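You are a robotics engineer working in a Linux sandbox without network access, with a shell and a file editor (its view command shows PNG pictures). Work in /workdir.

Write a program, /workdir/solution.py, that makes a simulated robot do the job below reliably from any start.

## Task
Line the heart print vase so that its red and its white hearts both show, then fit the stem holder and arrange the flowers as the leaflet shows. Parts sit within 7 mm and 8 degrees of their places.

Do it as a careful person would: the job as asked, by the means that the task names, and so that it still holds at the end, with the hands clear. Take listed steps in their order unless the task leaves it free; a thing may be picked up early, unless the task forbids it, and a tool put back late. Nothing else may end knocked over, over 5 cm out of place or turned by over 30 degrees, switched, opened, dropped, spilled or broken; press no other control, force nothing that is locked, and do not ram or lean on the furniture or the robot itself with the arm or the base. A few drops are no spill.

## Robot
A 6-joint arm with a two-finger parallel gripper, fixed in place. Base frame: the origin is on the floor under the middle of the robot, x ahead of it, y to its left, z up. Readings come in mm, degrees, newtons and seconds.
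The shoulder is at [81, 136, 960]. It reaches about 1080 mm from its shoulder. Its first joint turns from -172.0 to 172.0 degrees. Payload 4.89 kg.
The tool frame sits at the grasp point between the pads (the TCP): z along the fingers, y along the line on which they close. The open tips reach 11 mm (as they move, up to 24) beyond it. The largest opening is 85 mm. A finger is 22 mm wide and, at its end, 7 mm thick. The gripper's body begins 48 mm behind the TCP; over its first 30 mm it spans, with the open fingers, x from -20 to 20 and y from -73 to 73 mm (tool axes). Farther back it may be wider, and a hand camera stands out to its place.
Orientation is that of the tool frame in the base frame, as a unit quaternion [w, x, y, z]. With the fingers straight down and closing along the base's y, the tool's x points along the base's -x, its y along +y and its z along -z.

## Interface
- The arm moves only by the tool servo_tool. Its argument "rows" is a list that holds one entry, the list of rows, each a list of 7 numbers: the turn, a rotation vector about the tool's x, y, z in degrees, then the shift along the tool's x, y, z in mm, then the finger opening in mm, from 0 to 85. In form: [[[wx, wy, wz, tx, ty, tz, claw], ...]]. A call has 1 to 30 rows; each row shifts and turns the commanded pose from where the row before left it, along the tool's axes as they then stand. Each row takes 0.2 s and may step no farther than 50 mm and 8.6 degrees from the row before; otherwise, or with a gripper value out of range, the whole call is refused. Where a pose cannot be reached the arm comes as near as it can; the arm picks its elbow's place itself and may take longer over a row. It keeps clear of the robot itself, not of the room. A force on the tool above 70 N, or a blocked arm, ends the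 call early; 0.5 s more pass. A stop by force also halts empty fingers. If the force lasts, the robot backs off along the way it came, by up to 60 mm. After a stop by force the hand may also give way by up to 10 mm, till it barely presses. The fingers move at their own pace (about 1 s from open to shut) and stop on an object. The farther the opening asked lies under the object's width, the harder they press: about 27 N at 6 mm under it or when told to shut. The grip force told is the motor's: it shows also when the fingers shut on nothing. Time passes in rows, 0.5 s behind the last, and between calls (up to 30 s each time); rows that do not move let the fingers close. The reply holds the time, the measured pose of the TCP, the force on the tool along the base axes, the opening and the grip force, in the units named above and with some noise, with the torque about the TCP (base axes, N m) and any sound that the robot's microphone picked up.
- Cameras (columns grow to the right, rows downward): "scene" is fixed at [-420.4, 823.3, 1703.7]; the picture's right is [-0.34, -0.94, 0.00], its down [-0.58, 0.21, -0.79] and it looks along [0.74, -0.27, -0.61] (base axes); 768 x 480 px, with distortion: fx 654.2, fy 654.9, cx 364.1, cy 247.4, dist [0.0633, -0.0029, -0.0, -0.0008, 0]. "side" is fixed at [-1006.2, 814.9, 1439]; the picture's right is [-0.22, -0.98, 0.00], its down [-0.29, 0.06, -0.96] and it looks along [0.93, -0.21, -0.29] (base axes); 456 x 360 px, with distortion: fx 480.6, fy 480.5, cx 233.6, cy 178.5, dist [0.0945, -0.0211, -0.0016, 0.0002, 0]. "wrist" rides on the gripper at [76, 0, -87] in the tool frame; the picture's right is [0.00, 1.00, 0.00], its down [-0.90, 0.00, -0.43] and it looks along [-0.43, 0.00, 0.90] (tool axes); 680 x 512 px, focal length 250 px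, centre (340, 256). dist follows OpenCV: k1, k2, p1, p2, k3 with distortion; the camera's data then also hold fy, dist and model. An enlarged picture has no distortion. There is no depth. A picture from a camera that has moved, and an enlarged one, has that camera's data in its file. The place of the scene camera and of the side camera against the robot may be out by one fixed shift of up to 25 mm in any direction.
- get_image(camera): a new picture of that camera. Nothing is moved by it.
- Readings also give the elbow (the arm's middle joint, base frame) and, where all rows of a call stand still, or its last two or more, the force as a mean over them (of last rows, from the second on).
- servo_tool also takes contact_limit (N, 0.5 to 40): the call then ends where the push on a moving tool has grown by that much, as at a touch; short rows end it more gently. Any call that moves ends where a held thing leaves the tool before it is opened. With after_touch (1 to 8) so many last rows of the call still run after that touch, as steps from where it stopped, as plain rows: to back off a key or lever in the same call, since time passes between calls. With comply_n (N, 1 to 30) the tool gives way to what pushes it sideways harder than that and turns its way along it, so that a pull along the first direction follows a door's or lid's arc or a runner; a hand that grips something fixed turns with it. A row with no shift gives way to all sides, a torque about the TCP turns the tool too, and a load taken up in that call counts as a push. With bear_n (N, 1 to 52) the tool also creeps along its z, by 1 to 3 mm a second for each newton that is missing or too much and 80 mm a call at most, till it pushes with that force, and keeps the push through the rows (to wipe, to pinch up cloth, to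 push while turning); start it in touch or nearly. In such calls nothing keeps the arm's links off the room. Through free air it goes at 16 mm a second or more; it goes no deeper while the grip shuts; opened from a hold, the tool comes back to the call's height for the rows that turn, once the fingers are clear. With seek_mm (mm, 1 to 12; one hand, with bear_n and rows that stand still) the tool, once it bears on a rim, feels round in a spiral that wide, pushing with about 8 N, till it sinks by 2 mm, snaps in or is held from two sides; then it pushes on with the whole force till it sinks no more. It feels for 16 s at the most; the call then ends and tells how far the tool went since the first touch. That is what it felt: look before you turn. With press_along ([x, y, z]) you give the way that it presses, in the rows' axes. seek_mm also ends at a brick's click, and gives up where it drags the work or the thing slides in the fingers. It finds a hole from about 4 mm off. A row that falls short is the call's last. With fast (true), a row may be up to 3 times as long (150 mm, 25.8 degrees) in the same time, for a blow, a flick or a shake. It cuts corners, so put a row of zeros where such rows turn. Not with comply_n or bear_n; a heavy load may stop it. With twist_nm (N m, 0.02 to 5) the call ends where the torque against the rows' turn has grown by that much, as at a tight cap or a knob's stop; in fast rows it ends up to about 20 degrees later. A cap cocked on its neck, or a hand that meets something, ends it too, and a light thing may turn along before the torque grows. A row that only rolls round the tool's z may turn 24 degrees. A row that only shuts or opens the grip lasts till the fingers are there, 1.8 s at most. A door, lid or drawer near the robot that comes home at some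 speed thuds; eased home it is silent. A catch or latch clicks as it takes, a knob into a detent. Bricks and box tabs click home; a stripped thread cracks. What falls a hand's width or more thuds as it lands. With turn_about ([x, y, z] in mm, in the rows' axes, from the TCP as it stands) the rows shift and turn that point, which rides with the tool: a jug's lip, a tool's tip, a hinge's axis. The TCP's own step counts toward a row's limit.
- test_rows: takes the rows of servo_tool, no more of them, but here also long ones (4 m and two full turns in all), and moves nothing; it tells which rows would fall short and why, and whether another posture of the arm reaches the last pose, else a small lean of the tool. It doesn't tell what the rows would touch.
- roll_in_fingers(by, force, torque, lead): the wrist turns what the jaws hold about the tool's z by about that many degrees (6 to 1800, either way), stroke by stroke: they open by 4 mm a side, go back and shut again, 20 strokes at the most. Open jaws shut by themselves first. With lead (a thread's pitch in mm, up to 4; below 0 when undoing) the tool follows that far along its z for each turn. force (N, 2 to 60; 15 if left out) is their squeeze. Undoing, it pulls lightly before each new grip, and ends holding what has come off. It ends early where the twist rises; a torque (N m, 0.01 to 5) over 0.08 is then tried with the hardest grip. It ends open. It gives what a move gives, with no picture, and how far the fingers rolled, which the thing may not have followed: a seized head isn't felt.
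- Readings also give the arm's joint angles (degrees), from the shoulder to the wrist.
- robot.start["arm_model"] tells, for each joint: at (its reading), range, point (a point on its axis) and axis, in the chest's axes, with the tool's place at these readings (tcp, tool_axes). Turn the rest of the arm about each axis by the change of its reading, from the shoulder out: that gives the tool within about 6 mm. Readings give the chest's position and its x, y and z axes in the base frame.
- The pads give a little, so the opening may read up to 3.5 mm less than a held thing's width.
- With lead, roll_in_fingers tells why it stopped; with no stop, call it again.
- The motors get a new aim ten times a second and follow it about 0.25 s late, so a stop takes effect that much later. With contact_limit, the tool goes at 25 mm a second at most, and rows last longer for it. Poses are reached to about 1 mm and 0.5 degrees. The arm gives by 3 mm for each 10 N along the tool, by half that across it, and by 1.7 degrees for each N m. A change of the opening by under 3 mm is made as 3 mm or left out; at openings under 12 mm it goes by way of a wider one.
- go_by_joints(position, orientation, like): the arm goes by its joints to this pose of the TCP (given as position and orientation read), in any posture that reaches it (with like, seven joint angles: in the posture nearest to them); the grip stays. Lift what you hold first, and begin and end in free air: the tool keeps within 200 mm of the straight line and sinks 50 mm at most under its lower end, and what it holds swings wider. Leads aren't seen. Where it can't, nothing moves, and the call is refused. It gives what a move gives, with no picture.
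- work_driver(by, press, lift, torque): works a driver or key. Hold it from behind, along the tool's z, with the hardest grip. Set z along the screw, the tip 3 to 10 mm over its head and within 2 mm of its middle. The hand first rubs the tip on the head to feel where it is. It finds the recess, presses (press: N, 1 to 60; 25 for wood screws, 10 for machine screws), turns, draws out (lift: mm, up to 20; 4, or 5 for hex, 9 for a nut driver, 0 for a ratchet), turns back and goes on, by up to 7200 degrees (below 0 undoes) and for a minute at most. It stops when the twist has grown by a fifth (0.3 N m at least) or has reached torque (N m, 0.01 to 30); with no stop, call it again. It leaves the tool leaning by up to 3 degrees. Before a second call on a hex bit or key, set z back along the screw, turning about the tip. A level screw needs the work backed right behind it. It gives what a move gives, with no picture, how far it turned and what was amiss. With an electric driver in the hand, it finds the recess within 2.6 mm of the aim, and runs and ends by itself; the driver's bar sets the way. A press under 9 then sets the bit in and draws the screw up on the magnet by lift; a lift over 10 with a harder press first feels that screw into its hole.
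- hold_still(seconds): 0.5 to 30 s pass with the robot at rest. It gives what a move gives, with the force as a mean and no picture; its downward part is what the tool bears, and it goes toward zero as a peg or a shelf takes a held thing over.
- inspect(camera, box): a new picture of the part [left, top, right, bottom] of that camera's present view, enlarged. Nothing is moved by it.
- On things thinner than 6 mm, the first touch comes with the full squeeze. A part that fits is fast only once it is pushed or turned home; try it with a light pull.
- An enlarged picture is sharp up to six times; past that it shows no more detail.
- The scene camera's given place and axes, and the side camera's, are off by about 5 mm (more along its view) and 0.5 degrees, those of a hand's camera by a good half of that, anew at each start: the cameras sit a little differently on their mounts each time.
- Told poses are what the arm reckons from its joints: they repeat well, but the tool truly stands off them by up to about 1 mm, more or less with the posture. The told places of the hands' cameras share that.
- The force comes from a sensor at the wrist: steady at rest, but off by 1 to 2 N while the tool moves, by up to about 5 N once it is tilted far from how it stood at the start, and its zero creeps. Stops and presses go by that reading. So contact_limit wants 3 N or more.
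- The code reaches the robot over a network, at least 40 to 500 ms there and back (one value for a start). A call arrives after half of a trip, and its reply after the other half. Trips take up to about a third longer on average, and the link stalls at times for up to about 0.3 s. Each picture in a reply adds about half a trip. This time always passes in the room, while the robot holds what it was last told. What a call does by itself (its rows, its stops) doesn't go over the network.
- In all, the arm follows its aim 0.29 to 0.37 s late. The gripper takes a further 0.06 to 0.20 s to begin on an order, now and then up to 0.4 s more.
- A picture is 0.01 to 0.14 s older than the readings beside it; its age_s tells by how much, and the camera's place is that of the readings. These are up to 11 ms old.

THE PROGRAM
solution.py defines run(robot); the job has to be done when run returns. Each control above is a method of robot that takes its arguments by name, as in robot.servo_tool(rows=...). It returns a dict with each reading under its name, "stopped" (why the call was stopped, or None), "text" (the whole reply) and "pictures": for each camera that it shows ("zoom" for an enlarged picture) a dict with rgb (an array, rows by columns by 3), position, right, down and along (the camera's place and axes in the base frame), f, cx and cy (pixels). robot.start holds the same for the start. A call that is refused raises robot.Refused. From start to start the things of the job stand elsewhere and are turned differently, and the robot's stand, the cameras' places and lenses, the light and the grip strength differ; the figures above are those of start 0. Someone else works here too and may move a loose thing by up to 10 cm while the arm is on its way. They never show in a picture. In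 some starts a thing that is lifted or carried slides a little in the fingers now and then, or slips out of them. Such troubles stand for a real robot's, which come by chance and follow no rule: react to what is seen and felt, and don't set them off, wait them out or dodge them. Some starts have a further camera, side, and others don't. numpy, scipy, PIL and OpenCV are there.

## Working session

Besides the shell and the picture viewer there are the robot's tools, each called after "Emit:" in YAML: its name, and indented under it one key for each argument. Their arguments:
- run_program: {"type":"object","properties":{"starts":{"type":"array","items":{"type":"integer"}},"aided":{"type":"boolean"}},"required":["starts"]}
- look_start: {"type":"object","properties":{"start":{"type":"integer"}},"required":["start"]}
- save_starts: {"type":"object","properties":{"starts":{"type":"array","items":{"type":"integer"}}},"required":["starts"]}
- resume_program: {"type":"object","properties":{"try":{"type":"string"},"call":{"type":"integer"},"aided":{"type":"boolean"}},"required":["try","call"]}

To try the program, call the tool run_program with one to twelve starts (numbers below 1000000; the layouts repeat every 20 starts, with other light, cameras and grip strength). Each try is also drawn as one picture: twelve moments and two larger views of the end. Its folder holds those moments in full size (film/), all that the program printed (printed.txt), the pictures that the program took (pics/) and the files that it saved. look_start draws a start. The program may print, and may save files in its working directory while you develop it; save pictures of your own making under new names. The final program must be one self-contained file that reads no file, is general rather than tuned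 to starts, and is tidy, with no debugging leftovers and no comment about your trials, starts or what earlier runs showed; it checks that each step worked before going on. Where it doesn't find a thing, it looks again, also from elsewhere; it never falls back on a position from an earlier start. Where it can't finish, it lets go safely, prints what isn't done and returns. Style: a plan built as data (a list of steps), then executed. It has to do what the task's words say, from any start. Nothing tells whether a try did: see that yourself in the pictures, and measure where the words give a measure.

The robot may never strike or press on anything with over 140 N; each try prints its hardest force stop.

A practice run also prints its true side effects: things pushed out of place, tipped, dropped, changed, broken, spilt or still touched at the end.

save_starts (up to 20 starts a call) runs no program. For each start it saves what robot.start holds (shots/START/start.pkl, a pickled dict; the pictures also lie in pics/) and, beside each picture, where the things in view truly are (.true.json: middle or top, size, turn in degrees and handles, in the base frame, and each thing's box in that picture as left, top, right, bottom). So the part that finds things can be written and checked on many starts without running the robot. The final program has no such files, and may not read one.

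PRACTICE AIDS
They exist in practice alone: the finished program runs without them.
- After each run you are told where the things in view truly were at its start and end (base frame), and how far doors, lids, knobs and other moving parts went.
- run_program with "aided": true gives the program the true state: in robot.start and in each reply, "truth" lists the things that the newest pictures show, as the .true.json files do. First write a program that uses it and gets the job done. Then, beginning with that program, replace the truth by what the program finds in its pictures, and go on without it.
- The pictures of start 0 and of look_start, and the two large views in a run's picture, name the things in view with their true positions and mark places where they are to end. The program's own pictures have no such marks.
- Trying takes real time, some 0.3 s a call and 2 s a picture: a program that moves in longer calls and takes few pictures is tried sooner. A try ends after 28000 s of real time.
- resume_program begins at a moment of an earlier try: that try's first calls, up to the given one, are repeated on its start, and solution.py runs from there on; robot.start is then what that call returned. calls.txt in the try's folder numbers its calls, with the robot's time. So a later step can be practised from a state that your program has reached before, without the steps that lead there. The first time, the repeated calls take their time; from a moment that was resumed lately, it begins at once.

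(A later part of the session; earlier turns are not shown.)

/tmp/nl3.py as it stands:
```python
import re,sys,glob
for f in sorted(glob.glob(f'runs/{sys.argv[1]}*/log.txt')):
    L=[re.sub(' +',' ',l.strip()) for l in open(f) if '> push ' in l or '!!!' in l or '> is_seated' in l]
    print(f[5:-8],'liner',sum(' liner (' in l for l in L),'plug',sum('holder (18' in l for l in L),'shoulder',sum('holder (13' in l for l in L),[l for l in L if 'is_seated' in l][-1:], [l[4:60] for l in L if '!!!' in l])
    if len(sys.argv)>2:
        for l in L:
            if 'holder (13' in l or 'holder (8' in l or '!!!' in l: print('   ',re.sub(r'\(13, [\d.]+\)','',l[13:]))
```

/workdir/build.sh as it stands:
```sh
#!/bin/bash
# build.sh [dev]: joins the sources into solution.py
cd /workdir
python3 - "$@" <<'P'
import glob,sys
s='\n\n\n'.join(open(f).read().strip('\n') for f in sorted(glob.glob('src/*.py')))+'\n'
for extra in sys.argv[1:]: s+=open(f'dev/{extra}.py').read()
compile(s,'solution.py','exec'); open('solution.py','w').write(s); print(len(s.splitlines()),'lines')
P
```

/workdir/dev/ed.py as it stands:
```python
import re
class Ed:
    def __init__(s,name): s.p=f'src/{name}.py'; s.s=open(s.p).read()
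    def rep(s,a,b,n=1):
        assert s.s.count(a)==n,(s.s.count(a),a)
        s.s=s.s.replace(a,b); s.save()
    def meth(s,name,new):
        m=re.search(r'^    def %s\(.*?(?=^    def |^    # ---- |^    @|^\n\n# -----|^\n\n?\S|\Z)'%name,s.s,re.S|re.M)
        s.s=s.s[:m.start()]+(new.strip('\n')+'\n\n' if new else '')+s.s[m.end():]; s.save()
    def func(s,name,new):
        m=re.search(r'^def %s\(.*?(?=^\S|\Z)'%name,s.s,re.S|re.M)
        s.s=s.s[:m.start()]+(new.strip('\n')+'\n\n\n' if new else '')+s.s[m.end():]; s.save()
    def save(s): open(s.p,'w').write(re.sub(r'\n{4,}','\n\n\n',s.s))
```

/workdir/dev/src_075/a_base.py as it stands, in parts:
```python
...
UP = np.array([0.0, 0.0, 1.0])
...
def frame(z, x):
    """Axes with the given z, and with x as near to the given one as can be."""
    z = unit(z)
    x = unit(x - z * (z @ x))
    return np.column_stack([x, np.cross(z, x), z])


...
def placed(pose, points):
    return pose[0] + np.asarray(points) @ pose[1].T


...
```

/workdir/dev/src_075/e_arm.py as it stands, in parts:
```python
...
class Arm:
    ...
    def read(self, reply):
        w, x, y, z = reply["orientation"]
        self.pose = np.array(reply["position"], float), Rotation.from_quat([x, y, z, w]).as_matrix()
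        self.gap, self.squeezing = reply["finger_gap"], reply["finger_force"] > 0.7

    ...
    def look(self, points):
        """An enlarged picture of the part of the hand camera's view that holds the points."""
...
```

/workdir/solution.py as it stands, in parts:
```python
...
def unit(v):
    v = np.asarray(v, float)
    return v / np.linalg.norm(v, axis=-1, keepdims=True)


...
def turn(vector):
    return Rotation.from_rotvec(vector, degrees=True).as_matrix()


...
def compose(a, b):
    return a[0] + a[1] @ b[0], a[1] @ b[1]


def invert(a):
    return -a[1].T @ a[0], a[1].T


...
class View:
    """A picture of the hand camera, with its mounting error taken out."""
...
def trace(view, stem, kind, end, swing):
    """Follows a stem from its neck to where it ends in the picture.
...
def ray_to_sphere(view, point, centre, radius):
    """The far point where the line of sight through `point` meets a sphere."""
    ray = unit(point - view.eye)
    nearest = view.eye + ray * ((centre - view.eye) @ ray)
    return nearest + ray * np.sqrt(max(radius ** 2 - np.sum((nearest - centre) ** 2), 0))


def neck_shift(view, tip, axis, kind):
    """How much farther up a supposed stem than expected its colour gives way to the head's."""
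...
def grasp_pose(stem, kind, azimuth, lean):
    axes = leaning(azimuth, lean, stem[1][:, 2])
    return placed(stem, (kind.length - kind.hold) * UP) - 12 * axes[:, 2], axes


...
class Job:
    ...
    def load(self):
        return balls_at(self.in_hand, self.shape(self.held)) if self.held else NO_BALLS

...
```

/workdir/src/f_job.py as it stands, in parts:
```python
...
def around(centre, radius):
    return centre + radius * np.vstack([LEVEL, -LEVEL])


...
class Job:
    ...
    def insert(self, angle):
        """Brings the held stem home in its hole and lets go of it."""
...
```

View /workdir/v/n141.png

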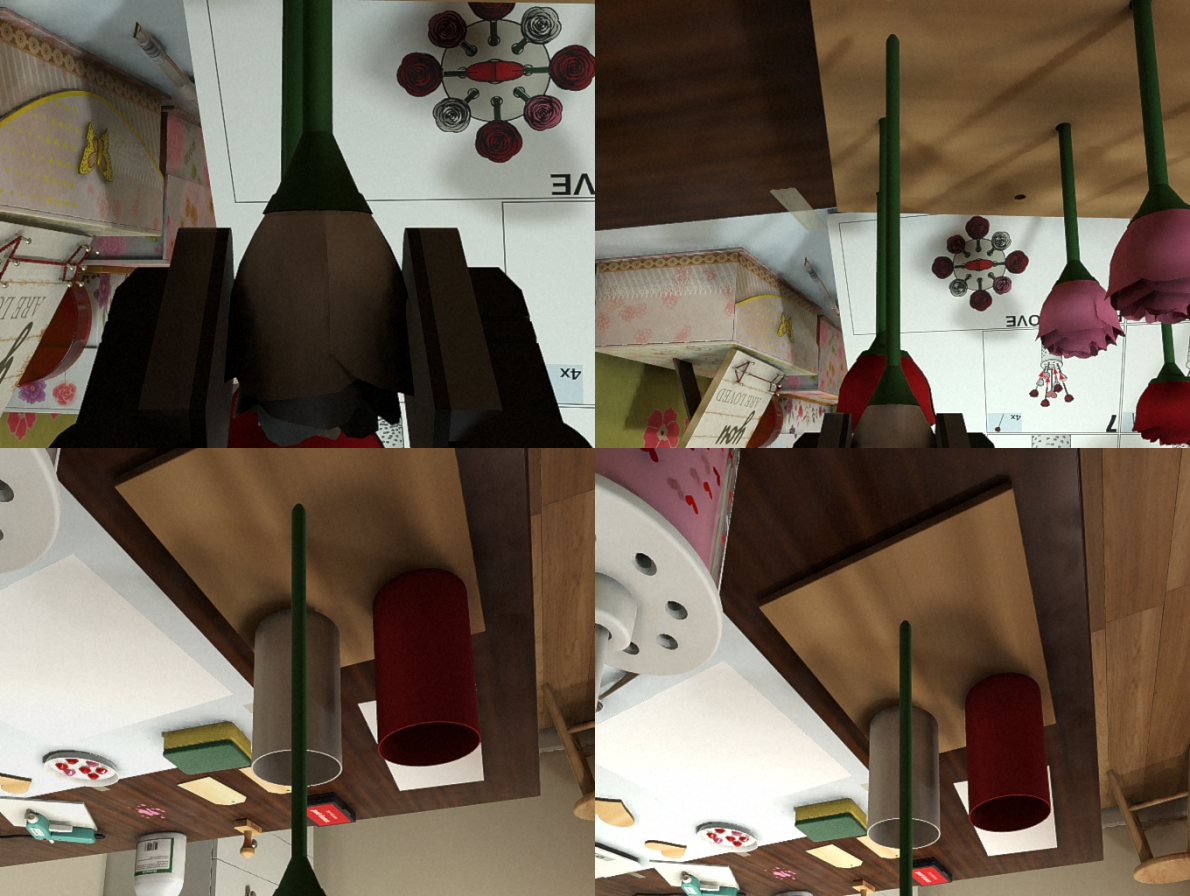

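```bash
cd /workdir && python3 - <<'E'
import sys; sys.path.insert(0,'dev')
from ed import Ed
d=Ed('d_stems')
d.rep('''    return shifts[ndimage.gaussian_filter1d(hue, 4, order=1).argmin()]''','''    hue = ndimage.grey_closing(hue, 65, mode="nearest")     # a glimpse past the stem is no head
    return shifts[ndimage.gaussian_filter1d(hue, 4, order=1).argmin()]''')
e=Ed('f_job')
e.rep('''        return (tip, frame(head - tip, pose[1][:, 0])), seen
''','''        in_fingers = np.linalg.norm(head - placed(self.arm.pose, GRIP_DEPTH * UP)) < 20
        return (tip, frame(head - tip, pose[1][:, 0])), seen * in_fingers
''')
e.rep("* UP) - 12 * axes[:, 2], axes","* UP) - GRIP_DEPTH * axes[:, 2], axes")
Ed('a_base').rep('''ENGAGED = 9.0   # a stem whose tip is this deep is in its hole
''','''ENGAGED = 9.0       # a stem whose tip is this deep is in its hole
GRIP_DEPTH = 12.0   # a head is gripped this far beyond the tool's origin
''')
E
./build.sh; grep -n "neck + 10" src/f_job.py; sed -n '/^class View/,/^class Grid/p' src/b_view.py; cat runs/076_start141/pics/179_zoom.json | cut -c1-400
python3 - <<'E'
import glob,re,numpy as np
v=[]
for f in glob.glob('/workdir/runs/0[4-7]*/log.txt'):
    if '076_start141' in f: continue
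    x=[float(m) for m in re.findall(r'> neck_shift (\S+)',open(f).read())]; v+=x
    b=[a for a in x if abs(a)>5]
    if b: print(f[14:-8],b)
print(len(v),np.percentile(v,[1,5,50,95,99]))
E
```

```text
1861 lines
708:        neck = placed(pose, (self.held.kind.neck + 10) * UP)
750:            view = self.arm.look(np.vstack([flange, placed(pose, (kind.neck + 10) * UP)]))
class View:
    """A picture of the hand camera, with its mounting error taken out."""

    def __init__(self, picture, mount):
        axes = np.column_stack([picture["right"], picture["down"], picture["along"]])
        self.told = np.array(picture["position"], float), Rotation.from_matrix(axes).as_matrix()
        self.f = picture["f"]
        self.centre = np.array([picture["cx"], picture["cy"]]) - 0.5
        self.rgb = cv2.GaussianBlur(np.asarray(picture["rgb"], np.float32), (0, 0), 0.7)
        self.remount(mount)

    def remount(self, mount):
        self.eye, self.axes = compose(self.told, mount)

    def only(self, colour):
        """The same view, dark but for what looks like a colour."""
        other = copy.copy(self)
        other.rgb = self.rgb * likeness(self.rgb, colour)[..., None]
        return other

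    def project(self, points):
        local = (points - self.eye) @ self.axes
        return self.centre + self.f * local[..., :2] / np.maximum(local[..., 2:], 1.0)

    def scale(self, point):
        """Pixels for each mm at a point."""
        return self.f / ((point - self.eye) @ self.axes[:, 2])

    def window(self, length, point):
        """An odd number of pixels that is about as wide as a length at a point."""
        return int(np.clip(length * self.scale(point), 3, 151)) | 1

    def inside(self, pixels):
        height, width = self.rgb.shape[:2]
        return np.all((pixels > 1) & (pixels < [width - 2, height - 2]), axis=-1)

    def sample(self, pixels, image=None):
        image = self.rgb if image is None else image
        flat = pixels.reshape(-1, pixels.shape[-2], 2).astype(np.float32)
        out = cv2.remap(image, flat, None, cv2.INTER_LINEAR, borderMode=cv2.BORDER_REPLICATE)
        return out.reshape(pixels.shape[:-1] + image.shape[2:])


class Grid:
{"position": [532.3, 336.7, 932.1], "right": [-0.5406, 0.8413, -0.0049], "down": [0.1373, 0.0939, 0.9861], "along": [0.83, 0.5323, -0.1663], "f": 583.5, "cx": 335.3, "cy": 411.5, "age_s": 0.033}
050_start110 [-16.0]
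050_start114 [-5.6]
048_start103 [-7.8, 9.0, 9.4, 6.2, -6.4, -7.8, 8.6, 8.4]
050_start112 [9.6, 8.8, -9.4]
040_start81 [-18.0, -5.4]
050_start109 [-6.0]
040_start67 [14.4, -5.8, -5.4]
040_start62 [-5.6]
042_start87 [-8.8, -10.0]
040_start73 [-6.6]
040_start76 [-17.2, -12.4, -12.8]
040_start75 [-5.4, -17.0, -6.2, -6.4]
040_start66 [-18.0, -7.0]
050_start111 [-6.8, -13.8, -16.6]
042_start86 [-7.6, -9.6, 5.2]
040_start80 [6.8, 11.2]
052_start101 [-7.2, -14.2, -16.2]
2290 [-6.4 -3.  -1.   0.6  3.2]
```

```bash
cd /workdir && python3 - <<'E'
import glob,re
for f in sorted(glob.glob('runs/0[4-7]*/log.txt')):
    if '076_start141' in f: continue
    L=open(f).read().split('\n'); i=0
    while i<len(L):
        if ' look<' in L[i]:
            j=i+1
            while j<len(L) and L[j].strip().startswith('>'): j+=1
            blk=' '.join(L[i+1:j]); x=[float(m) for m in re.findall(r'> neck_shift (\S+)',blk)]
            if any(abs(a)>7 for a in x):
                t=re.search(r'trace (.*?seen=\S+)',blk); s=re.search(r'tip_seen (\[.*?\])',blk)
                print(re.sub(' +',' ',f"{f[5:-8]} {' '.join(L[i].split()[:2])[:32]} {x} {t[1] if t else ''} {s[1] if s else ''}"))
            i=j
        else: i+=1
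E
```

```text
040_start66 199 look<see_planted<plant [-18.0] red rose end[ 0. -0. 26.2] head[ 2. 0.3 157. ] seen=0.48 
040_start67 247 look<see_planted<plant [14.4] red rose end[-0.5 0.1 27.4] head[ -0.2 0. 157. ] seen=0.85 
040_start75 216 look<see_neck<push_in [-17.0] 
040_start76 195 look<see_neck<push_in [-17.2] 
040_start76 230 look<aim<plant [-12.4, 0.6] red rose end[ 0. -0. -2.1] head[ 4. -0.4 157. ] seen=1.00 [ 9.4 0.2 -9.3]
040_start76 234 look<aim<plant [-12.8, 0.6] red rose end[ 0.5 -0.1 -1.6] head[ 4.2 -0.5 157. ] seen=1.00 [10.2 -0.1 -9.4]
040_start80 195 look<see_tip<see_held_stem [11.2, -1.0] red rose end[-10.2 -2.3 13.1] head[ -0.7 -0.2 157. ] seen=1.00 [-7.9 8.2 10.5]
040_start81 196 look<see_neck<push_in [-18.0] 
042_start86 207 look<aim<insert [-7.6, -1.8] red rose end[-0.2 0.1 -2.4] head[ -3.9 1. 157. ] seen=0.85 [-1.3 3.9 -4. ]
042_start86 226 look<aim<insert [-9.6, 5.2] red rose end[-0.5 0.1 -3.1] head[ -3.4 0.8 157. ] seen=1.00 [-0.5 -0.4 0.1]
042_start87 219 look<aim<insert [-8.8, 0.2] red rose end[-0.5 0. -2.1] head[ 4. -0. 157.] seen=0.92 [ 6.3 0.3 -6.5]
042_start87 223 look<aim<insert [-10.0, 0.2] red rose end[ 0.5 -0. -1.1] head[ 3.5 -0. 157. ] seen=1.00 [ 8.1 -0.6 -7.1]
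048_start103 123 look<see_tip<see_held_stem [-7.8, -2.4] heart pick end[-7.5 -0.2 8.9] head[ 5. 0.1 186. ] seen=0.00 [-1.1 11.9 -4.8]
048_start103 127 look<see_tip<see_held_stem [9.0, -2.4] heart pick end[-11.2 0.8 21.3] head[ -5. 0.4 186. ] seen=0.00 [-1.3 12.7 13.1]
048_start103 129 look<see_tip<see_held_stem [9.4, -2.4] heart pick end[-24.2 1.7 4.8] head[ -0.2 0. 186. ] seen=1.00 [-16.7 12.8 17.5]
048_start103 159 look<see_tip<see_held_stem [-7.8, -2.4] heart pick end[ 2.2 -0.2 17.6] head[ -5. 0.5 186. ] seen=0.99 [ 6.1 14.7 -4. ]
048_start103 190 look<see_tip<see_held_stem [8.6, -2.4] heart pick end[12. 0.4 -0.9] head[ -4.5 -0.1 186. ] seen=0.39 [12. -8.4 9.2]
048_start103 231 look<aim<insert [8.4, -1.4] white rosebud end[ -8.5 -0.2 -18.6] head[ -5. -0.1 123. ] seen=0.00 [-13.3 -5.7 13.9]
050_start110 235 look<aim<insert [-16.0, 0.4] red rose end[ 0.2 -0.1 -1.6] head[ 2.7 -0.7 157. ] seen=1.00 [ 12.2 0.3 -11.2]
050_start111 225 look<aim<insert [-13.8, -1.2] red rose end[-0. 0. -2.8] head[ 3.1 3. 157. ] seen=0.79 [ 8.7 -0.4 -9.1]
050_start111 245 look<aim<insert [-16.6, -0.4] red rose end[ 5.6 -2.7 39.1] head[ 4.5 -2.2 157. ] seen=0.71 [-5.6 41.8 -0.1]
050_start112 188 look<aim<insert [9.6, 0.2] red rose end[ 7.4 -1.4 22.2] head[ 3.7 -0.7 157. ] seen=1.00 [14.6 0.6 5.6]
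050_start112 190 look<see_tip<see_held_stem [8.8, 0.4] red rose end[ 9.8 -1.8 10.3] head[ 0.5 -0.1 157. ] seen=1.00 [ 8.3 -6.9 7.5]
050_start112 212 look<aim<insert [-9.4, -1.2] red rose end[ 0. 0. -2.3] head[ -3.5 1.3 157. ] seen=0.93 [-1.8 5.6 -6.1]
052_start101 395 look<aim<insert [-7.2, -1.6] red rose end[-1. -0. 76.1] head[ -0.2 -0. 157. ] seen=0.99 [ 31.6 61.7 -10.7]
052_start101 447 look<aim<insert [-14.2, 1.2] red rose end[ 0.5 0.1 -1.4] head[ -2.9 -0.7 157. ] seen=0.91 [ -2.6 10.8 -10.6]
052_start101 453 look<aim<insert [-16.2, 1.2] red rose end[ 0.5 0.1 -4.1] head[ -2.9 -0.7 157. ] seen=0.82 [ -3.1 10.8 -12.5]
```

```bash
cd /workdir && cat > /tmp/necktest.py <<'E'
import glob,re,json,sys,cv2,numpy as np
sys.path.insert(0,'/workdir')
import solution as S
from scipy import ndimage
from multiprocessing import Pool
cam=(np.array([76,0,-87.]),S.frame(np.array([-0.4305,0,0.9026]),np.array([0,1.,0])))
K={k.name:k for k in S.BUNCH}
gc=ndimage.grey_closing
def one(f):
    d=f[:-8]; pics=sorted(glob.glob(d+'/pics/*_zoom.png')); L=open(f).read().split('\n'); out=[]
    ins=[i for i,l in enumerate(L) if ' inspect ' in l]
    if len(ins)!=len(pics): return [('skip',d,len(ins),len(pics))]
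    m=[re.search(r'mount \[(.*?)\] \[(.*?)\]',l) for l in L if '> calibrate' in l]
    if not m: return []
    mount=np.array(m[-1][1].split(),float),S.turn(np.array(m[-1][2].split(),float))
    for i,p in zip(ins,pics):
        if not re.search(r'look<(aim|see_tip)',L[i]): continue
        t=[re.search(r'trace (.*?) end',l) for l in L[i+1:i+8]]; t=[x for x in t if x]
        g=[re.search(r'best_grasp \[(.*?)\]',l) for l in L[:i] if 'best_grasp' in l]
        if not t or not g: continue
        kind=K[t[0][1]]; lean=float(g[-1][1].split()[-1])
        pic=json.load(open(p[:-3]+'json')); pic['rgb']=cv2.imread(p)[...,::-1]
        v=S.View(pic,mount); tool=S.compose(v.told,S.invert(cam))
        st=(np.zeros(3),np.eye(3)); pose=S.compose(tool,S.invert(S.grasp_pose(st,kind,0,lean)))
        end,head,seen=S.trace(v,pose,kind,0,8)
        tip=S.ray_to_sphere(v,end,head,kind.length-kind.hold); ax=S.unit(head-tip)
        new=S.neck_shift(v,tip,ax,kind)
        ndimage.grey_closing=lambda h,*a,**k:h
        old=S.neck_shift(v,tip,ax,kind); ndimage.grey_closing=gc
        out.append((kind.name,p,round(old,1),round(new,1),round(seen,2)))
    return out
R=sum(Pool(6).map(one,sorted(glob.glob('/workdir/runs/0[4-9]*/log.txt'))),[])
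print('skipped',sum(r[0]=='skip' for r in R)); R=[r for r in R if r[0]!='skip']; print(len(R))
for r in R:
    if abs(r[2]-r[3])>0.5 or abs(r[3])>7: print(r[0][:9],r[1][14:-9].replace('/pics',''),*r[2:])
E
python3 /tmp/necktest.py
```

```text
skipped 54
67
white ros 076_start141/179 -11.8 0.8 1.0
white ros 076_start141/181 -3.2 -0.4 1.0
white ros 076_start141/183 -15.0 -15.4 1.0
white ros 076_start141/185 17.8 -18.0 1.0
white ros 076_start141/190 -7.6 -18.0 1.0
white ros 076_start141/192 15.4 9.4 1.0
white ros 076_start141/196 12.2 -18.0 1.0
white ros 076_start141/198 15.4 -18.0 1.0
white ros 076_start141/201 -1.2 -18.0 1.0
white ros 076_start141/205 10.8 10.0 1.0
white ros 076_start141/214 4.2 6.4 1.0
white ros 076_start141/216 9.4 -2.6 1.0
white ros 076_start141/218 16.0 5.6 1.0
white ros 076_start141/220 15.4 10.2 1.0
white ros 076_start141/224 3.4 2.8 1.0
white ros 076_start141/229 15.6 -7.6 1.0
white ros 076_start141/231 -7.6 -7.8 1.0
white ros 076_start141/233 10.0 9.8 1.0
white ros 076_start141/235 10.2 -1.2 1.0
white ros 076_start141/237 -4.4 -5.8 1.0
white ros 076_start141/239 16.2 -1.4 1.0
white ros 076_start141/243 12.4 7.0 1.0
```

```bash
cd /workdir && python3 - <<'E'
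import sys; sys.path.insert(0,'dev')
from ed import Ed
e=Ed('f_job')
e.rep("head - placed(self.arm.pose, GRIP_DEPTH * UP)) < 20","head - self.grip_point()) < 20")
e.rep('''    def tool_for(self, pose):''','''    def grip_point(self):
        return placed(self.arm.pose, GRIP_DEPTH * UP)

    def tool_for(self, pose):''')
e.rep('''        neck = placed(pose, (self.held.kind.neck + 10) * UP)
        view = self.arm.look(np.vstack([around(pose[0], 1.7 * swing), neck]))''','''        view = self.arm.look(np.vstack([around(pose[0], 1.7 * swing), self.grip_point()]))''')
e.rep("np.vstack([flange, placed(pose, (kind.neck + 10) * UP)])","np.vstack([flange, self.grip_point()])")
E
./build.sh; for d in runs/050_start110 runs/076_start145 runs/076_start130; do ls $d/pics | grep -c zoom.png; grep -c " inspect " $d/log.txt; done; df -h /workdir | tail -1; du -sh runs; ./build.sh dbg
```

```text
1863 lines
0
91
95
95
88
88
/dev/vda        252G  3.8G   78G   5% /
2.3G	runs
1947 linesls: cannot access 'runs/050_start110/pics': No such file or directory
```

Emit:
run_program:
  starts: [141,159,160,162,163,164,165,166]

```text
start 141: the program ran to its end; ended at 482 s after 307 calls; force stops 0; side effects: none; picture: runs/077_start141/film.png
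truly, at the start (base frame, mm): heart print vase middle [535.0, 692.0, 833.0], turned 30.0 degrees; pink card liner middle [404.0, 818.0, 831.0], turned -45.0 degrees; stem holder middle [329.0, 743.0, 796.0], turned -45.0 degrees; heart pick middle [709.0, 531.0, 864.0], turned -60.0 degrees; red rose middle [670.0, 597.0, 848.0], turned -60.0 degrees; white rosebud middle [563.0, 532.0, 831.0], turned -60.0 degrees; red rose middle [745.0, 466.0, 848.0], turned -60.0 degrees; pink rosebud middle [601.0, 470.0, 831.0], turned -60.0 degrees; red rose middle [617.0, 566.0, 848.0], turned -60.0 degrees; white rosebud middle [638.0, 405.0, 831.0], turned -60.0 degrees; red rose middle [691.0, 435.0, 848.0], turned -60.0 degrees; pink rosebud middle [653.0, 500.0, 831.0], turned -60.0 degrees
truly, at the end (base frame, mm): heart print vase middle [534.0, 690.0, 833.0], turned 34.0 degrees; pink card liner middle [534.0, 689.0, 835.0], turned -103.0 degrees; stem holder middle [534.0, 689.0, 904.0], turned -36.0 degrees; heart pick middle [536.0, 690.0, 994.0], turned -36.0 degrees; red rose middle [508.0, 654.0, 961.0], turned -131.0 degrees; white rosebud middle [496.0, 684.0, 945.0], turned -53.0 degrees; red rose middle [498.0, 714.0, 961.0], turned -69.0 degrees; pink rosebud middle [529.0, 727.0, 945.0], turned -109.0 degrees; red rose middle [569.0, 663.0, 961.0], turned 2.0 degrees; white rosebud middle [572.0, 694.0, 945.0], turned 41.0 degrees; red rose middle [559.0, 725.0, 961.0], turned -32.0 degrees; pink rosebud middle [538.0, 651.0, 944.0], turned -95.0 degrees
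truly, parts that move: butterfly box flap turns from 0 (shut) to 95 (open) degrees: -0 at the start, -0 to -0 on the way, -0 at the end; easel strut turns from 0 (shut) to 45 (open) degrees: 45.2 at the start, 45.2 to 45.2 on the way, 45.2 at the end
Trying to line the vase with the pink liner: the pink liner is not where it was.
All done.

start 159: the program ran to its end; ended at 427 s after 251 calls; force stops 0; side effects: none; picture: runs/077_start159/film.png
truly, at the start (base frame, mm): heart print vase middle [503.0, 702.0, 833.0], turned 71.0 degrees; pink card liner middle [422.0, 839.0, 831.0], turned -44.0 degrees; stem holder middle [349.0, 762.0, 796.0], turned -44.0 degrees; heart pick middle [680.0, 538.0, 864.0], turned -42.0 degrees; red rose middle [622.0, 588.0, 847.0], turned -42.0 degrees; white rosebud middle [541.0, 494.0, 831.0], turned -42.0 degrees; red rose middle [735.0, 488.0, 847.0], turned -42.0 degrees; pink rosebud middle [596.0, 446.0, 831.0], turned -42.0 degrees; red rose middle [582.0, 542.0, 848.0], turned -42.0 degrees; white rosebud middle [652.0, 396.0, 831.0], turned -42.0 degrees; red rose middle [693.0, 441.0, 848.0], turned -42.0 degrees; pink rosebud middle [636.0, 491.0, 831.0], turned -42.0 degrees
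truly, at the end (base frame, mm): heart print vase middle [503.0, 702.0, 833.0], turned 71.0 degrees; pink card liner middle [503.0, 701.0, 836.0], turned -38.0 degrees; stem holder middle [504.0, 701.0, 903.0], turned -36.0 degrees; heart pick middle [506.0, 702.0, 994.0], turned -36.0 degrees; red rose middle [467.0, 725.0, 960.0], turned -81.0 degrees; white rosebud middle [541.0, 708.0, 944.0], turned 46.0 degrees; red rose middle [477.0, 666.0, 960.0], turned -81.0 degrees; pink rosebud middle [498.0, 739.0, 944.0], turned -83.0 degrees; red rose middle [529.0, 736.0, 960.0], turned -30.0 degrees; white rosebud middle [466.0, 694.0, 944.0], turned -48.0 degrees; red rose middle [538.0, 675.0, 960.0], turned 27.0 degrees; pink rosebud middle [509.0, 663.0, 944.0], turned 24.0 degrees
truly, parts that move: butterfly box flap turns from 0 (shut) to 95 (open) degrees: -0 at the start, -0 to -0 on the way, -0 at the end
All done.

start 160: the program ran to its end; ended at 395 s after 258 calls; force stops 0; side effects: none; picture: runs/077_start160/film.png
truly, at the start (base frame, mm): heart print vase middle [543.0, 657.0, 833.0], turned 38.0 degrees; pink card liner middle [411.0, 837.0, 831.0], turned -41.0 degrees; stem holder middle [341.0, 757.0, 796.0], turned -41.0 degrees; heart pick middle [683.0, 542.0, 864.0], turned -40.0 degrees; red rose middle [623.0, 591.0, 847.0], turned -40.0 degrees; white rosebud middle [545.0, 494.0, 831.0], turned -40.0 degrees; red rose middle [739.0, 495.0, 847.0], turned -40.0 degrees; pink rosebud middle [602.0, 447.0, 831.0], turned -40.0 degrees; red rose middle [584.0, 543.0, 848.0], turned -40.0 degrees; white rosebud middle [660.0, 399.0, 831.0], turned -40.0 degrees; red rose middle [699.0, 446.0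, 848.0], turned -40.0 degrees; pink rosebud middle [641.0, 494.0, 831.0], turned -40.0 degrees
truly, at the end (base frame, mm): heart print vase middle [543.0, 657.0, 833.0], turned 38.0 degrees; pink card liner middle [543.0, 656.0, 835.0], turned -39.0 degrees; stem holder middle [543.0, 656.0, 903.0], turned -39.0 degrees; heart pick middle [540.0, 656.0, 994.0], turned -39.0 degrees; red rose middle [508.0, 682.0, 960.0], turned -142.0 degrees; white rosebud middle [581.0, 661.0, 944.0], turned 42.0 degrees; red rose middle [515.0, 622.0, 960.0], turned 30.0 degrees; pink rosebud middle [538.0, 694.0, 944.0], turned -103.0 degrees; red rose middle [569.0, 690.0, 960.0], turned -30.0 degrees; white rosebud middle [505.0, 650.0, 944.0], turned -69.0 degrees; red rose middle [576.0, 628.0, 960.0], turned 14.0 degrees; pink rosebud middle [546.0, 618.0, 944.0], turned 32.0 degrees
truly, parts that move: butterfly box flap turns from 0 (shut) to 95 (open) degrees: -0 at the start, -0 to -0 on the way, -0 at the end; easel strut turns from 0 (shut) to 45 (open) degrees: 45.2 at the start, 45.2 to 45.2 on the way, 45.2 at the end
All done.

start 162: the program ran to its end; ended at 472 s after 283 calls; force stops 0; side effects: none; picture: runs/077_start162/film.png
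truly, at the start (base frame, mm): heart print vase middle [485.0, 710.0, 833.0], turned 29.0 degrees; pink card liner middle [396.0, 821.0, 831.0], turned -42.0 degrees; stem holder middle [325.0, 742.0, 796.0], turned -42.0 degrees; heart pick middle [707.0, 539.0, 864.0], turned -48.0 degrees; red rose middle [654.0, 595.0, 847.0], turned -48.0 degrees; white rosebud middle [563.0, 511.0, 831.0], turned -48.0 degrees; red rose middle [755.0, 484.0, 847.0], turned -48.0 degrees; pink rosebud middle [613.0, 457.0, 831.0], turned -48.0 degrees; red rose middle [609.0, 554.0, 848.0], turned -48.0 degrees; white rosebud middle [663.0, 401.0, 831.0], turned -48.0 degrees; red rose middle [708.0, 441.0, 848.0], turned -48.0 degrees; pink rosebud middle [658.0, 497.0, 831.0], turned -48.0 degrees
truly, at the end (base frame, mm): heart print vase middle [485.0, 710.0, 833.0], turned 29.0 degrees; pink card liner middle [484.0, 710.0, 836.0], turned -35.0 degrees; stem holder middle [485.0, 710.0, 903.0], turned -33.0 degrees; heart pick middle [482.0, 710.0, 994.0], turned -33.0 degrees; red rose middle [448.0, 733.0, 960.0], turned -90.0 degrees; white rosebud middle [522.0, 717.0, 944.0], turned 53.0 degrees; red rose middle [462.0, 673.0, 960.0], turned 21.0 degrees; pink rosebud middle [478.0, 748.0, 944.0], turned -94.0 degrees; red rose middle [508.0, 748.0, 960.0], turned -22.0 degrees; white rosebud middle [447.0, 702.0, 944.0], turned -59.0 degrees; red rose middle [521.0, 686.0, 960.0], turned 13.0 degrees; pink rosebud middle [491.0, 673.0, 944.0], turned 35.0 degrees
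truly, parts that move: butterfly box flap turns from 0 (shut) to 95 (open) degrees: -0 at the start, -0 to -0 on the way, -0 at the end; easel strut turns from 0 (shut) to 45 (open) degrees: 45.2 at the start, 45.2 to 45.2 on the way, 45.2 at the end
All done.

start 163: the program ran to its end; ended at 410 s after 268 calls; force stops 0; side effects: none; picture: runs/077_start163/film.png
truly, at the start (base frame, mm): heart print vase middle [560.0, 692.0, 833.0], turned 44.0 degrees; pink card liner middle [424.0, 788.0, 831.0], turned -49.0 degrees; stem holder middle [344.0, 719.0, 796.0], turned -49.0 degrees; heart pick middle [680.0, 545.0, 864.0], turned -46.0 degrees; red rose middle [626.0, 599.0, 847.0], turned -46.0 degrees; white rosebud middle [537.0, 511.0, 831.0], turned -46.0 degrees; red rose middle [731.0, 492.0, 847.0], turned -46.0 degrees; pink rosebud middle [589.0, 459.0, 830.0], turned -46.0 degrees; red rose middle [582.0, 556.0, 848.0], turned -46.0 degrees; white rosebud middle [641.0, 405.0, 831.0], turned -46.0 degrees; red rose middle [685.0, 447.0, 848.0], turned -46.0 degrees; pink rosebud middle [632.0, 501.0, 831.0], turned -46.0 degrees; red card liner middle [261.0, 811.0, 831.0], turned -49.0 degrees
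truly, at the end (base frame, mm): heart print vase middle [560.0, 692.0, 833.0], turned 44.0 degrees; pink card liner middle [560.0, 691.0, 835.0], turned -40.0 degrees; stem holder middle [561.0, 691.0, 903.0], turned -39.0 degrees; heart pick middle [558.0, 691.0, 994.0], turned -39.0 degrees; red rose middle [525.0, 717.0, 960.0], turned -142.0 degrees; white rosebud middle [599.0, 696.0, 944.0], turned 22.0 degrees; red rose middle [534.0, 657.0, 960.0], turned 19.0 degrees; pink rosebud middle [558.0, 729.0, 944.0], turned -90.0 degrees; red rose middle [589.0, 725.0, 960.0], turned -31.0 degrees; white rosebud middle [523.0, 686.0, 944.0], turned -64.0 degrees; red rose middle [594.0, 662.0, 960.0], turned 12.0 degrees; pink rosebud middle [564.0, 653.0, 944.0], turned 27.0 degrees
truly, parts that move: butterfly box flap turns from 0 (shut) to 95 (open) degrees: -0 at the start, -0 to -0 on the way, -0 at the end
All done.

start 164: the program ran to its end; ended at 444 s after 263 calls; force stops 0; side effects: none; picture: runs/077_start164/film.png
truly, at the start (base frame, mm): heart print vase middle [479.0, 668.0, 833.0], turned 56.0 degrees; pink card liner middle [383.0, 839.0, 831.0], turned -44.0 degrees; stem holder middle [309.0, 763.0, 796.0], turned -44.0 degrees; heart pick middle [704.0, 527.0, 864.0], turned -54.0 degrees; red rose middle [658.0, 588.0, 847.0], turned -54.0 degrees; white rosebud middle [559.0, 514.0, 831.0], turned -54.0 degrees; red rose middle [747.0, 467.0, 847.0], turned -54.0 degrees; pink rosebud middle [603.0, 454.0, 830.0], turned -54.0 degrees; red rose middle [609.0, 552.0, 848.0], turned -54.0 degrees; white rosebud middle [647.0, 393.0, 830.0], turned -54.0 degrees; red rose middle [696.0, 430.0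, 848.0], turned -54.0 degrees; pink rosebud middle [652.0, 491.0, 831.0], turned -54.0 degrees; stem block middle [653.0, 491.0, 780.0], turned -54.0 degrees
truly, at the end (base frame, mm): heart print vase middle [479.0, 668.0, 833.0], turned 56.0 degrees; pink card liner middle [478.0, 668.0, 835.0], turned -37.0 degrees; stem holder middle [479.0, 667.0, 903.0], turned -36.0 degrees; heart pick middle [478.0, 670.0, 994.0], turned -36.0 degrees; red rose middle [443.0, 692.0, 960.0], turned -92.0 degrees; white rosebud middle [517.0, 672.0, 944.0], turned 49.0 degrees; red rose middle [454.0, 631.0, 960.0], turned 8.0 degrees; pink rosebud middle [471.0, 705.0, 944.0], turned -128.0 degrees; red rose middle [505.0, 703.0, 960.0], turned -22.0 degrees; white rosebud middle [441.0, 660.0, 944.0], turned -38.0 degrees; red rose middle [513.0, 640.0, 960.0], turned 10.0 degrees; pink rosebud middle [486.0, 630.0, 944.0], turned 23.0 degrees
truly, parts that move: butterfly box flap turns from 0 (shut) to 95 (open) degrees: -0 at the start, -0 to -0 on the way, -0 at the end
All done.

start 165: the program ran to its end; ended at 427 s after 257 calls; force stops 0; side effects: none; picture: runs/077_start165/film.png
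truly, at the start (base frame, mm): heart print vase middle [533.0, 653.0, 833.0], turned 39.0 degrees; pink card liner middle [416.0, 848.0, 831.0], turned -38.0 degrees; stem holder middle [350.0, 765.0, 796.0], turned -38.0 degrees; heart pick middle [703.0, 546.0, 864.0], turned -40.0 degrees; red rose middle [644.0, 594.0, 847.0], turned -40.0 degrees; white rosebud middle [565.0, 498.0, 831.0], turned -40.0 degrees; red rose middle [760.0, 498.0, 847.0], turned -40.0 degrees; pink rosebud middle [622.0, 451.0, 830.0], turned -40.0 degrees; red rose middle [605.0, 548.0, 848.0], turned -40.0 degrees; white rosebud middle [679.0, 403.0, 831.0], turned -40.0 degrees; red rose middle [718.0, 449.0, 848.0], turned -40.0 degrees; pink rosebud middle [661.0, 498.0, 831.0], turned -40.0 degrees
truly, at the end (base frame, mm): heart print vase middle [533.0, 653.0, 833.0], turned 39.0 degrees; pink card liner middle [532.0, 653.0, 835.0], turned -39.0 degrees; stem holder middle [532.0, 653.0, 903.0], turned -39.0 degrees; heart pick middle [535.0, 653.0, 994.0], turned -39.0 degrees; red rose middle [498.0, 679.0, 960.0], turned -133.0 degrees; white rosebud middle [570.0, 657.0, 944.0], turned 43.0 degrees; red rose middle [503.0, 620.0, 960.0], turned -69.0 degrees; pink rosebud middle [528.0, 691.0, 944.0], turned -100.0 degrees; red rose middle [560.0, 686.0, 960.0], turned -81.0 degrees; white rosebud middle [494.0, 648.0, 944.0], turned -52.0 degrees; red rose middle [565.0, 624.0, 960.0], turned 33.0 degrees; pink rosebud middle [535.0, 614.0, 944.0], turned 20.0 degrees
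truly, parts that move: butterfly box flap turns from 0 (shut) to 95 (open) degrees: -0 at the start, -0 to -0 on the way, -0 at the end; easel strut turns from 0 (shut) to 45 (open) degrees: 45.2 at the start, 45.2 to 45.2 on the way, 45.2 at the end
All done.

start 166: the program ran to its end; ended at 590 s after 300 calls; force stops 0; side effects: none; picture: runs/077_start166/film.png
truly, at the start (base frame, mm): heart print vase middle [536.0, 663.0, 833.0], turned 27.0 degrees; pink card liner middle [400.0, 841.0, 831.0], turned -33.0 degrees; stem holder middle [343.0, 752.0, 796.0], turned -33.0 degrees; heart pick middle [698.0, 536.0, 864.0], turned -44.0 degrees; red rose middle [643.0, 588.0, 847.0], turned -44.0 degrees; white rosebud middle [557.0, 498.0, 831.0], turned -44.0 degrees; red rose middle [751.0, 484.0, 847.0], turned -44.0 degrees; pink rosebud middle [610.0, 447.0, 831.0], turned -44.0 degrees; red rose middle [600.0, 544.0, 848.0], turned -44.0 degrees; white rosebud middle [664.0, 395.0, 831.0], turned -44.0 degrees; red rose middle [707.0, 438.0, 848.0], turned -44.0 degrees; pink rosebud middle [653.0, 491.0, 831.0], turned -44.0 degrees
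truly, at the end (base frame, mm): heart print vase middle [536.0, 663.0, 833.0], turned 27.0 degrees; pink card liner middle [537.0, 662.0, 836.0], turned -39.0 degrees; stem holder middle [536.0, 662.0, 903.0], turned -39.0 degrees; heart pick middle [539.0, 662.0, 994.0], turned -39.0 degrees; red rose middle [502.0, 689.0, 960.0], turned -115.0 degrees; white rosebud middle [574.0, 667.0, 944.0], turned 42.0 degrees; red rose middle [508.0, 629.0, 960.0], turned -61.0 degrees; pink rosebud middle [534.0, 701.0, 944.0], turned -100.0 degrees; red rose middle [564.0, 696.0, 960.0], turned -60.0 degrees; white rosebud middle [499.0, 657.0, 944.0], turned -51.0 degrees; red rose middle [569.0, 633.0, 960.0], turned 14.0 degrees; pink rosebud middle [539.0, 624.0, 944.0], turned 23.0 degrees
truly, parts that move: butterfly box flap turns from 0 (shut) to 95 (open) degrees: -0 at the start, -0 to -0 on the way, -0 at the end; easel strut turns from 0 (shut) to 45 (open) degrees: 45.2 at the start, 45.2 to 45.2 on the way, 45.2 at the end
Trying to put a red rose in the hole at 270 degrees: it slipped out of the fingers.
All done.
```

```bash
cd /workdir && rm -rf dev/src_077; cp -r src dev/src_077; python3 /tmp/nl3.py 077 | cut -c1-130; python3 /tmp/nl3.py 077_start141 v | cut -c1-100 | tail -12; python3 - <<'E'
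import glob,re
for f in sorted(glob.glob('runs/077*/log.txt')):
    L=open(f).read().split('\n'); i=0
    while i<len(L):
        if ' look<' in L[i]:
            j=i+1
            while j<len(L) and L[j].strip().startswith('>'): j+=1
            blk=' '.join(L[i+1:j]); x=[float(m) for m in re.findall(r'> neck_shift (\S+)',blk)]
            if any(abs(a)>6 for a in x):
                t=re.search(r'trace (.*?seen=\S+)',blk); s=re.search(r'tip_seen (\[.*?\])',blk)
                print(re.sub(' +',' ',f"{f[5:-8]} {' '.join(L[i].split()[:2])[:32]} {x} {t[1] if t else ''} {s[1] if s else ''}"))
            i=j
        else: i+=1
E
grep -B6 -A12 "!!!" runs/077_start166/log.txt | sed 's/  */ /g' | cut -c1-170; grep -E "presence" runs/077_start166/log.txt
```

```text
077_start141 liner 1 plug 1 shoulder 8 ['> is_seated True [-1.5 -2.9 7.8] (1.3s)'] ["Trouble('the pink liner is not where it was')
077_start159 liner 1 plug 1 shoulder 1 ['> is_seated True [ 0.1 -0.1 6.9] (1.0s)'] []
077_start160 liner 1 plug 1 shoulder 2 ['> is_seated True [-0.6 -0.3 6.4] (1.1s)'] []
077_start162 liner 1 plug 1 shoulder 1 ['> is_seated True [-1.1 -0.4 6.6] (1.1s)'] []
077_start163 liner 1 plug 1 shoulder 1 ['> is_seated True [-0.8 -1.1 6.4] (1.2s)'] []
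077_start164 liner 1 plug 1 shoulder 1 ['> is_seated True [ 0.2 -1.2 6.5] (1.1s)'] []
077_start165 liner 1 plug 1 shoulder 1 ['> is_seated True [-0.5 -0.9 6.6] (1.3s)'] []
077_start166 liner 1 plug 1 shoulder 1 ['> is_seated True [-0.5 -0.1 6.9] (1.1s)'] ["Slipped('it slipped out of the fingers')"]
077_start141 liner 1 plug 1 shoulder 8 ['> is_seated True [-1.5 -2.9 7.8] (1.3s)'] ["Trouble('the pi
    the pink liner is not where it was')
     (13.0, 13.0) z9.4 xy[-0.5 0. ] lean[ 0.9 -1.6] al2.2 T
     (13.0, 13.65) z2.2 xy[ 0.4 -0.8] lean[ 0.6 -1.9] al2.5 T
     (13.0, 14.3) z3.3 xy[ 0.4 -1.8] lean[1. 2.5] al2.8 T
     (13.0, 14.95) z5.2 xy[ 1.3 -2. ] lean[-0.3 -0. ] al3.1 T
     (13.0, 15.6) z4.5 xy[ 0.1 -1.6] lean[-1.1 -0.6] al3.3 T
     (13.0, 16.25) z4.9 xy[ 1. -1.] lean[-0.9 -0.5] al3.6 T
     (13.0, 16.900000000000002) z4.9 xy[ 1.8 -1.4] lean[-0.9 -0.2] al3.8 T
     (13.0, 17.55) z2.2 xy[-0.8 -1.7] lean[-0.6 -0.4] al4.0 T
     (8, 14) z1.8 xy[-0.5 -2. ] lean[-0.2 -0.4] al4.0 T
 > trace red rose end[-0.2 0.1 33.6] head[ -0. -0. 157.] seen=1.00 
256 511.9 settle<grip_stem<take_stem 1 [743.3 478.8 929.5] F [ 1.6 -1.4 -0.4] g 52.1 0.0 
257 514.8 grip<grip_stem<take_stem 3 [743.2 478.4 930.2] F [ 1.6 -1. 2. ] g 28.8 13.9 
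258 look<see_neck<grip_stem inspect [270, 227, 402, 327]
 > neck_shift -0.8 
259 517.9 take_stem<plant 7 [743.4 478.4 981.3] F [ 1.3 -1.1 -1.2] g 23.9 0.1 stopped in row 7: the held thing left the tool; the commanded pose is 
!!! Slipped('it slipped out of the fingers')
260 519.6 grip<recover 3 [743.4 478.4 981.3] F [ 1.1 -1.5 -1. ] g 23.9 0.1 
261 521.7 grip<recover 3 [743.4 478.4 981.3] F [ 1.3 -1. -0.9] g 44.1 0.0 
262 524.6 feel<recover 9 [ 743.3 478.1 1020.8] F [ 1.3 -0.7 -0.8] g 44.1 0.1 
=== step 12 plant ['red rose', 270] after call 262 wall 560s cpu 68s
 > route [ 409. 597. 1124.] 
263 527.8 travel<view<stands 10 [ 409.5 597.4 1124.2] F [ 0.6 -0.9 -0.9] g 84.8 0.0 
264 look<view<stands inspect [203, 129, 457, 321]
 > route [ 459. 568. 1139.] 
265 530.9 travel<view<stands 6 [ 459.2 567.9 1139.8] F [ 1.2 -0.6 -0.4] g 84.8 0.0 
266 look<view<stands inspect [237, 145, 457, 310]
 > route [ 498. 524. 1124.] 
267 533.9 travel<view<stands 6 [ 498.5 524.7 1124.3] F [1. 0.4 0.3] g 84.8 0.0 
       > presence 0.14 [526.9 650.9 880.8] [-0.2 -0.3  0.9] 
       > presence 0.90 [750.  483.8 763. ] [0. 0. 1.] 
```

View /workdir/runs/077_start166/film.png

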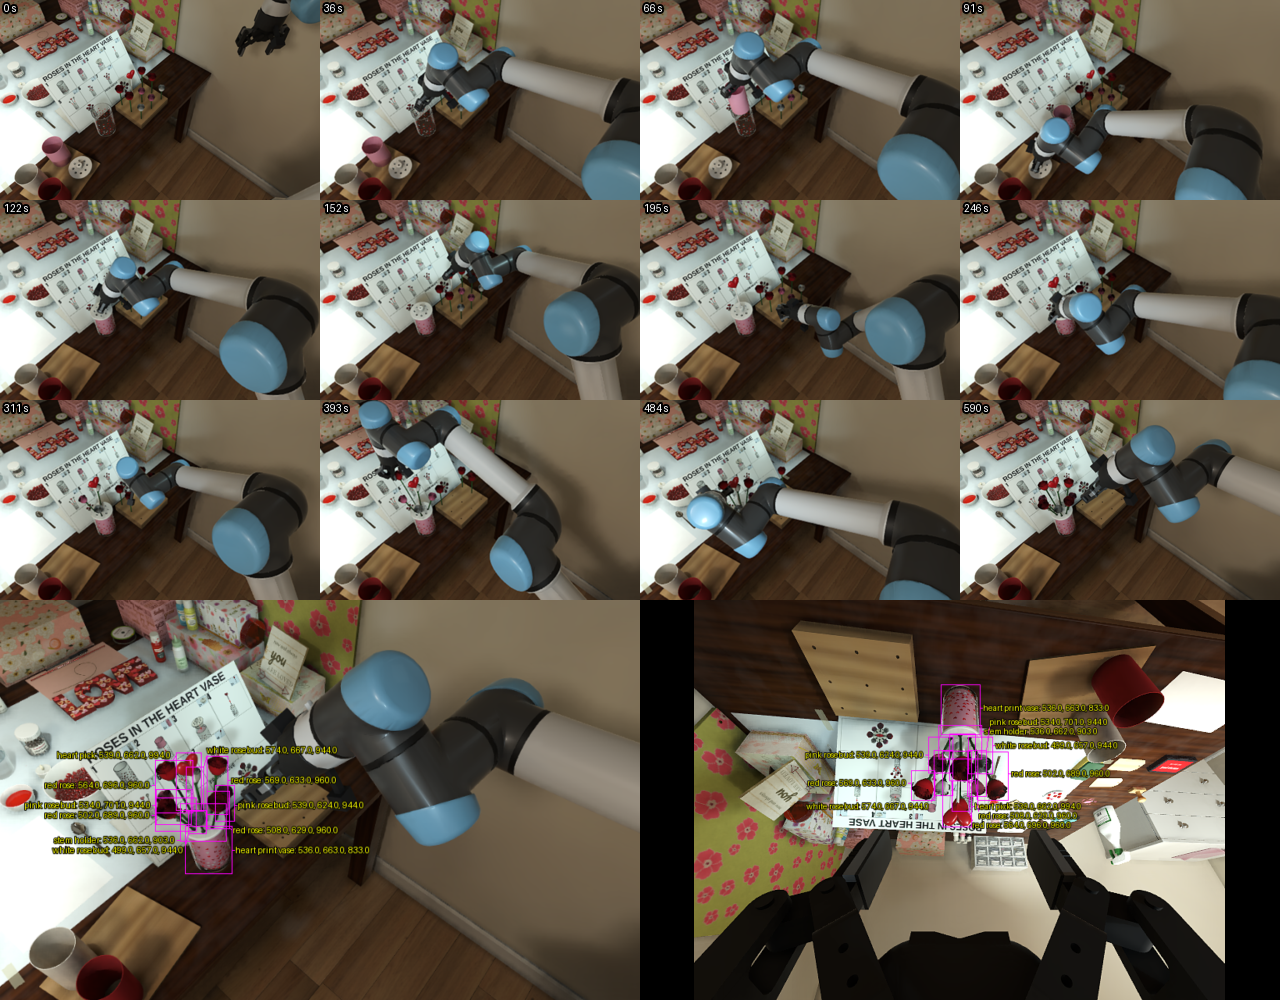

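```bash
cd /workdir && ./build.sh && awk 'length>100' solution.py; python3 /tmp/unused.py | head -2; grep -nE "_log|pickle|open\(|truth|TODO|debug" solution.py; grep -n "print(" solution.py | grep -v heart_print; cp solution.py dev/solution_078.py.txt
```

```text
1863 lines
unused ['_', '__init__', 'run']
vase_edges {'view', 'pose'}
1849:            print(f"Trying to {name}: {trouble}.")
1861:            print("Not done:", "; ".join(name for name, _, _ in PLAN[number:]))
1863:    print("All done.")
```

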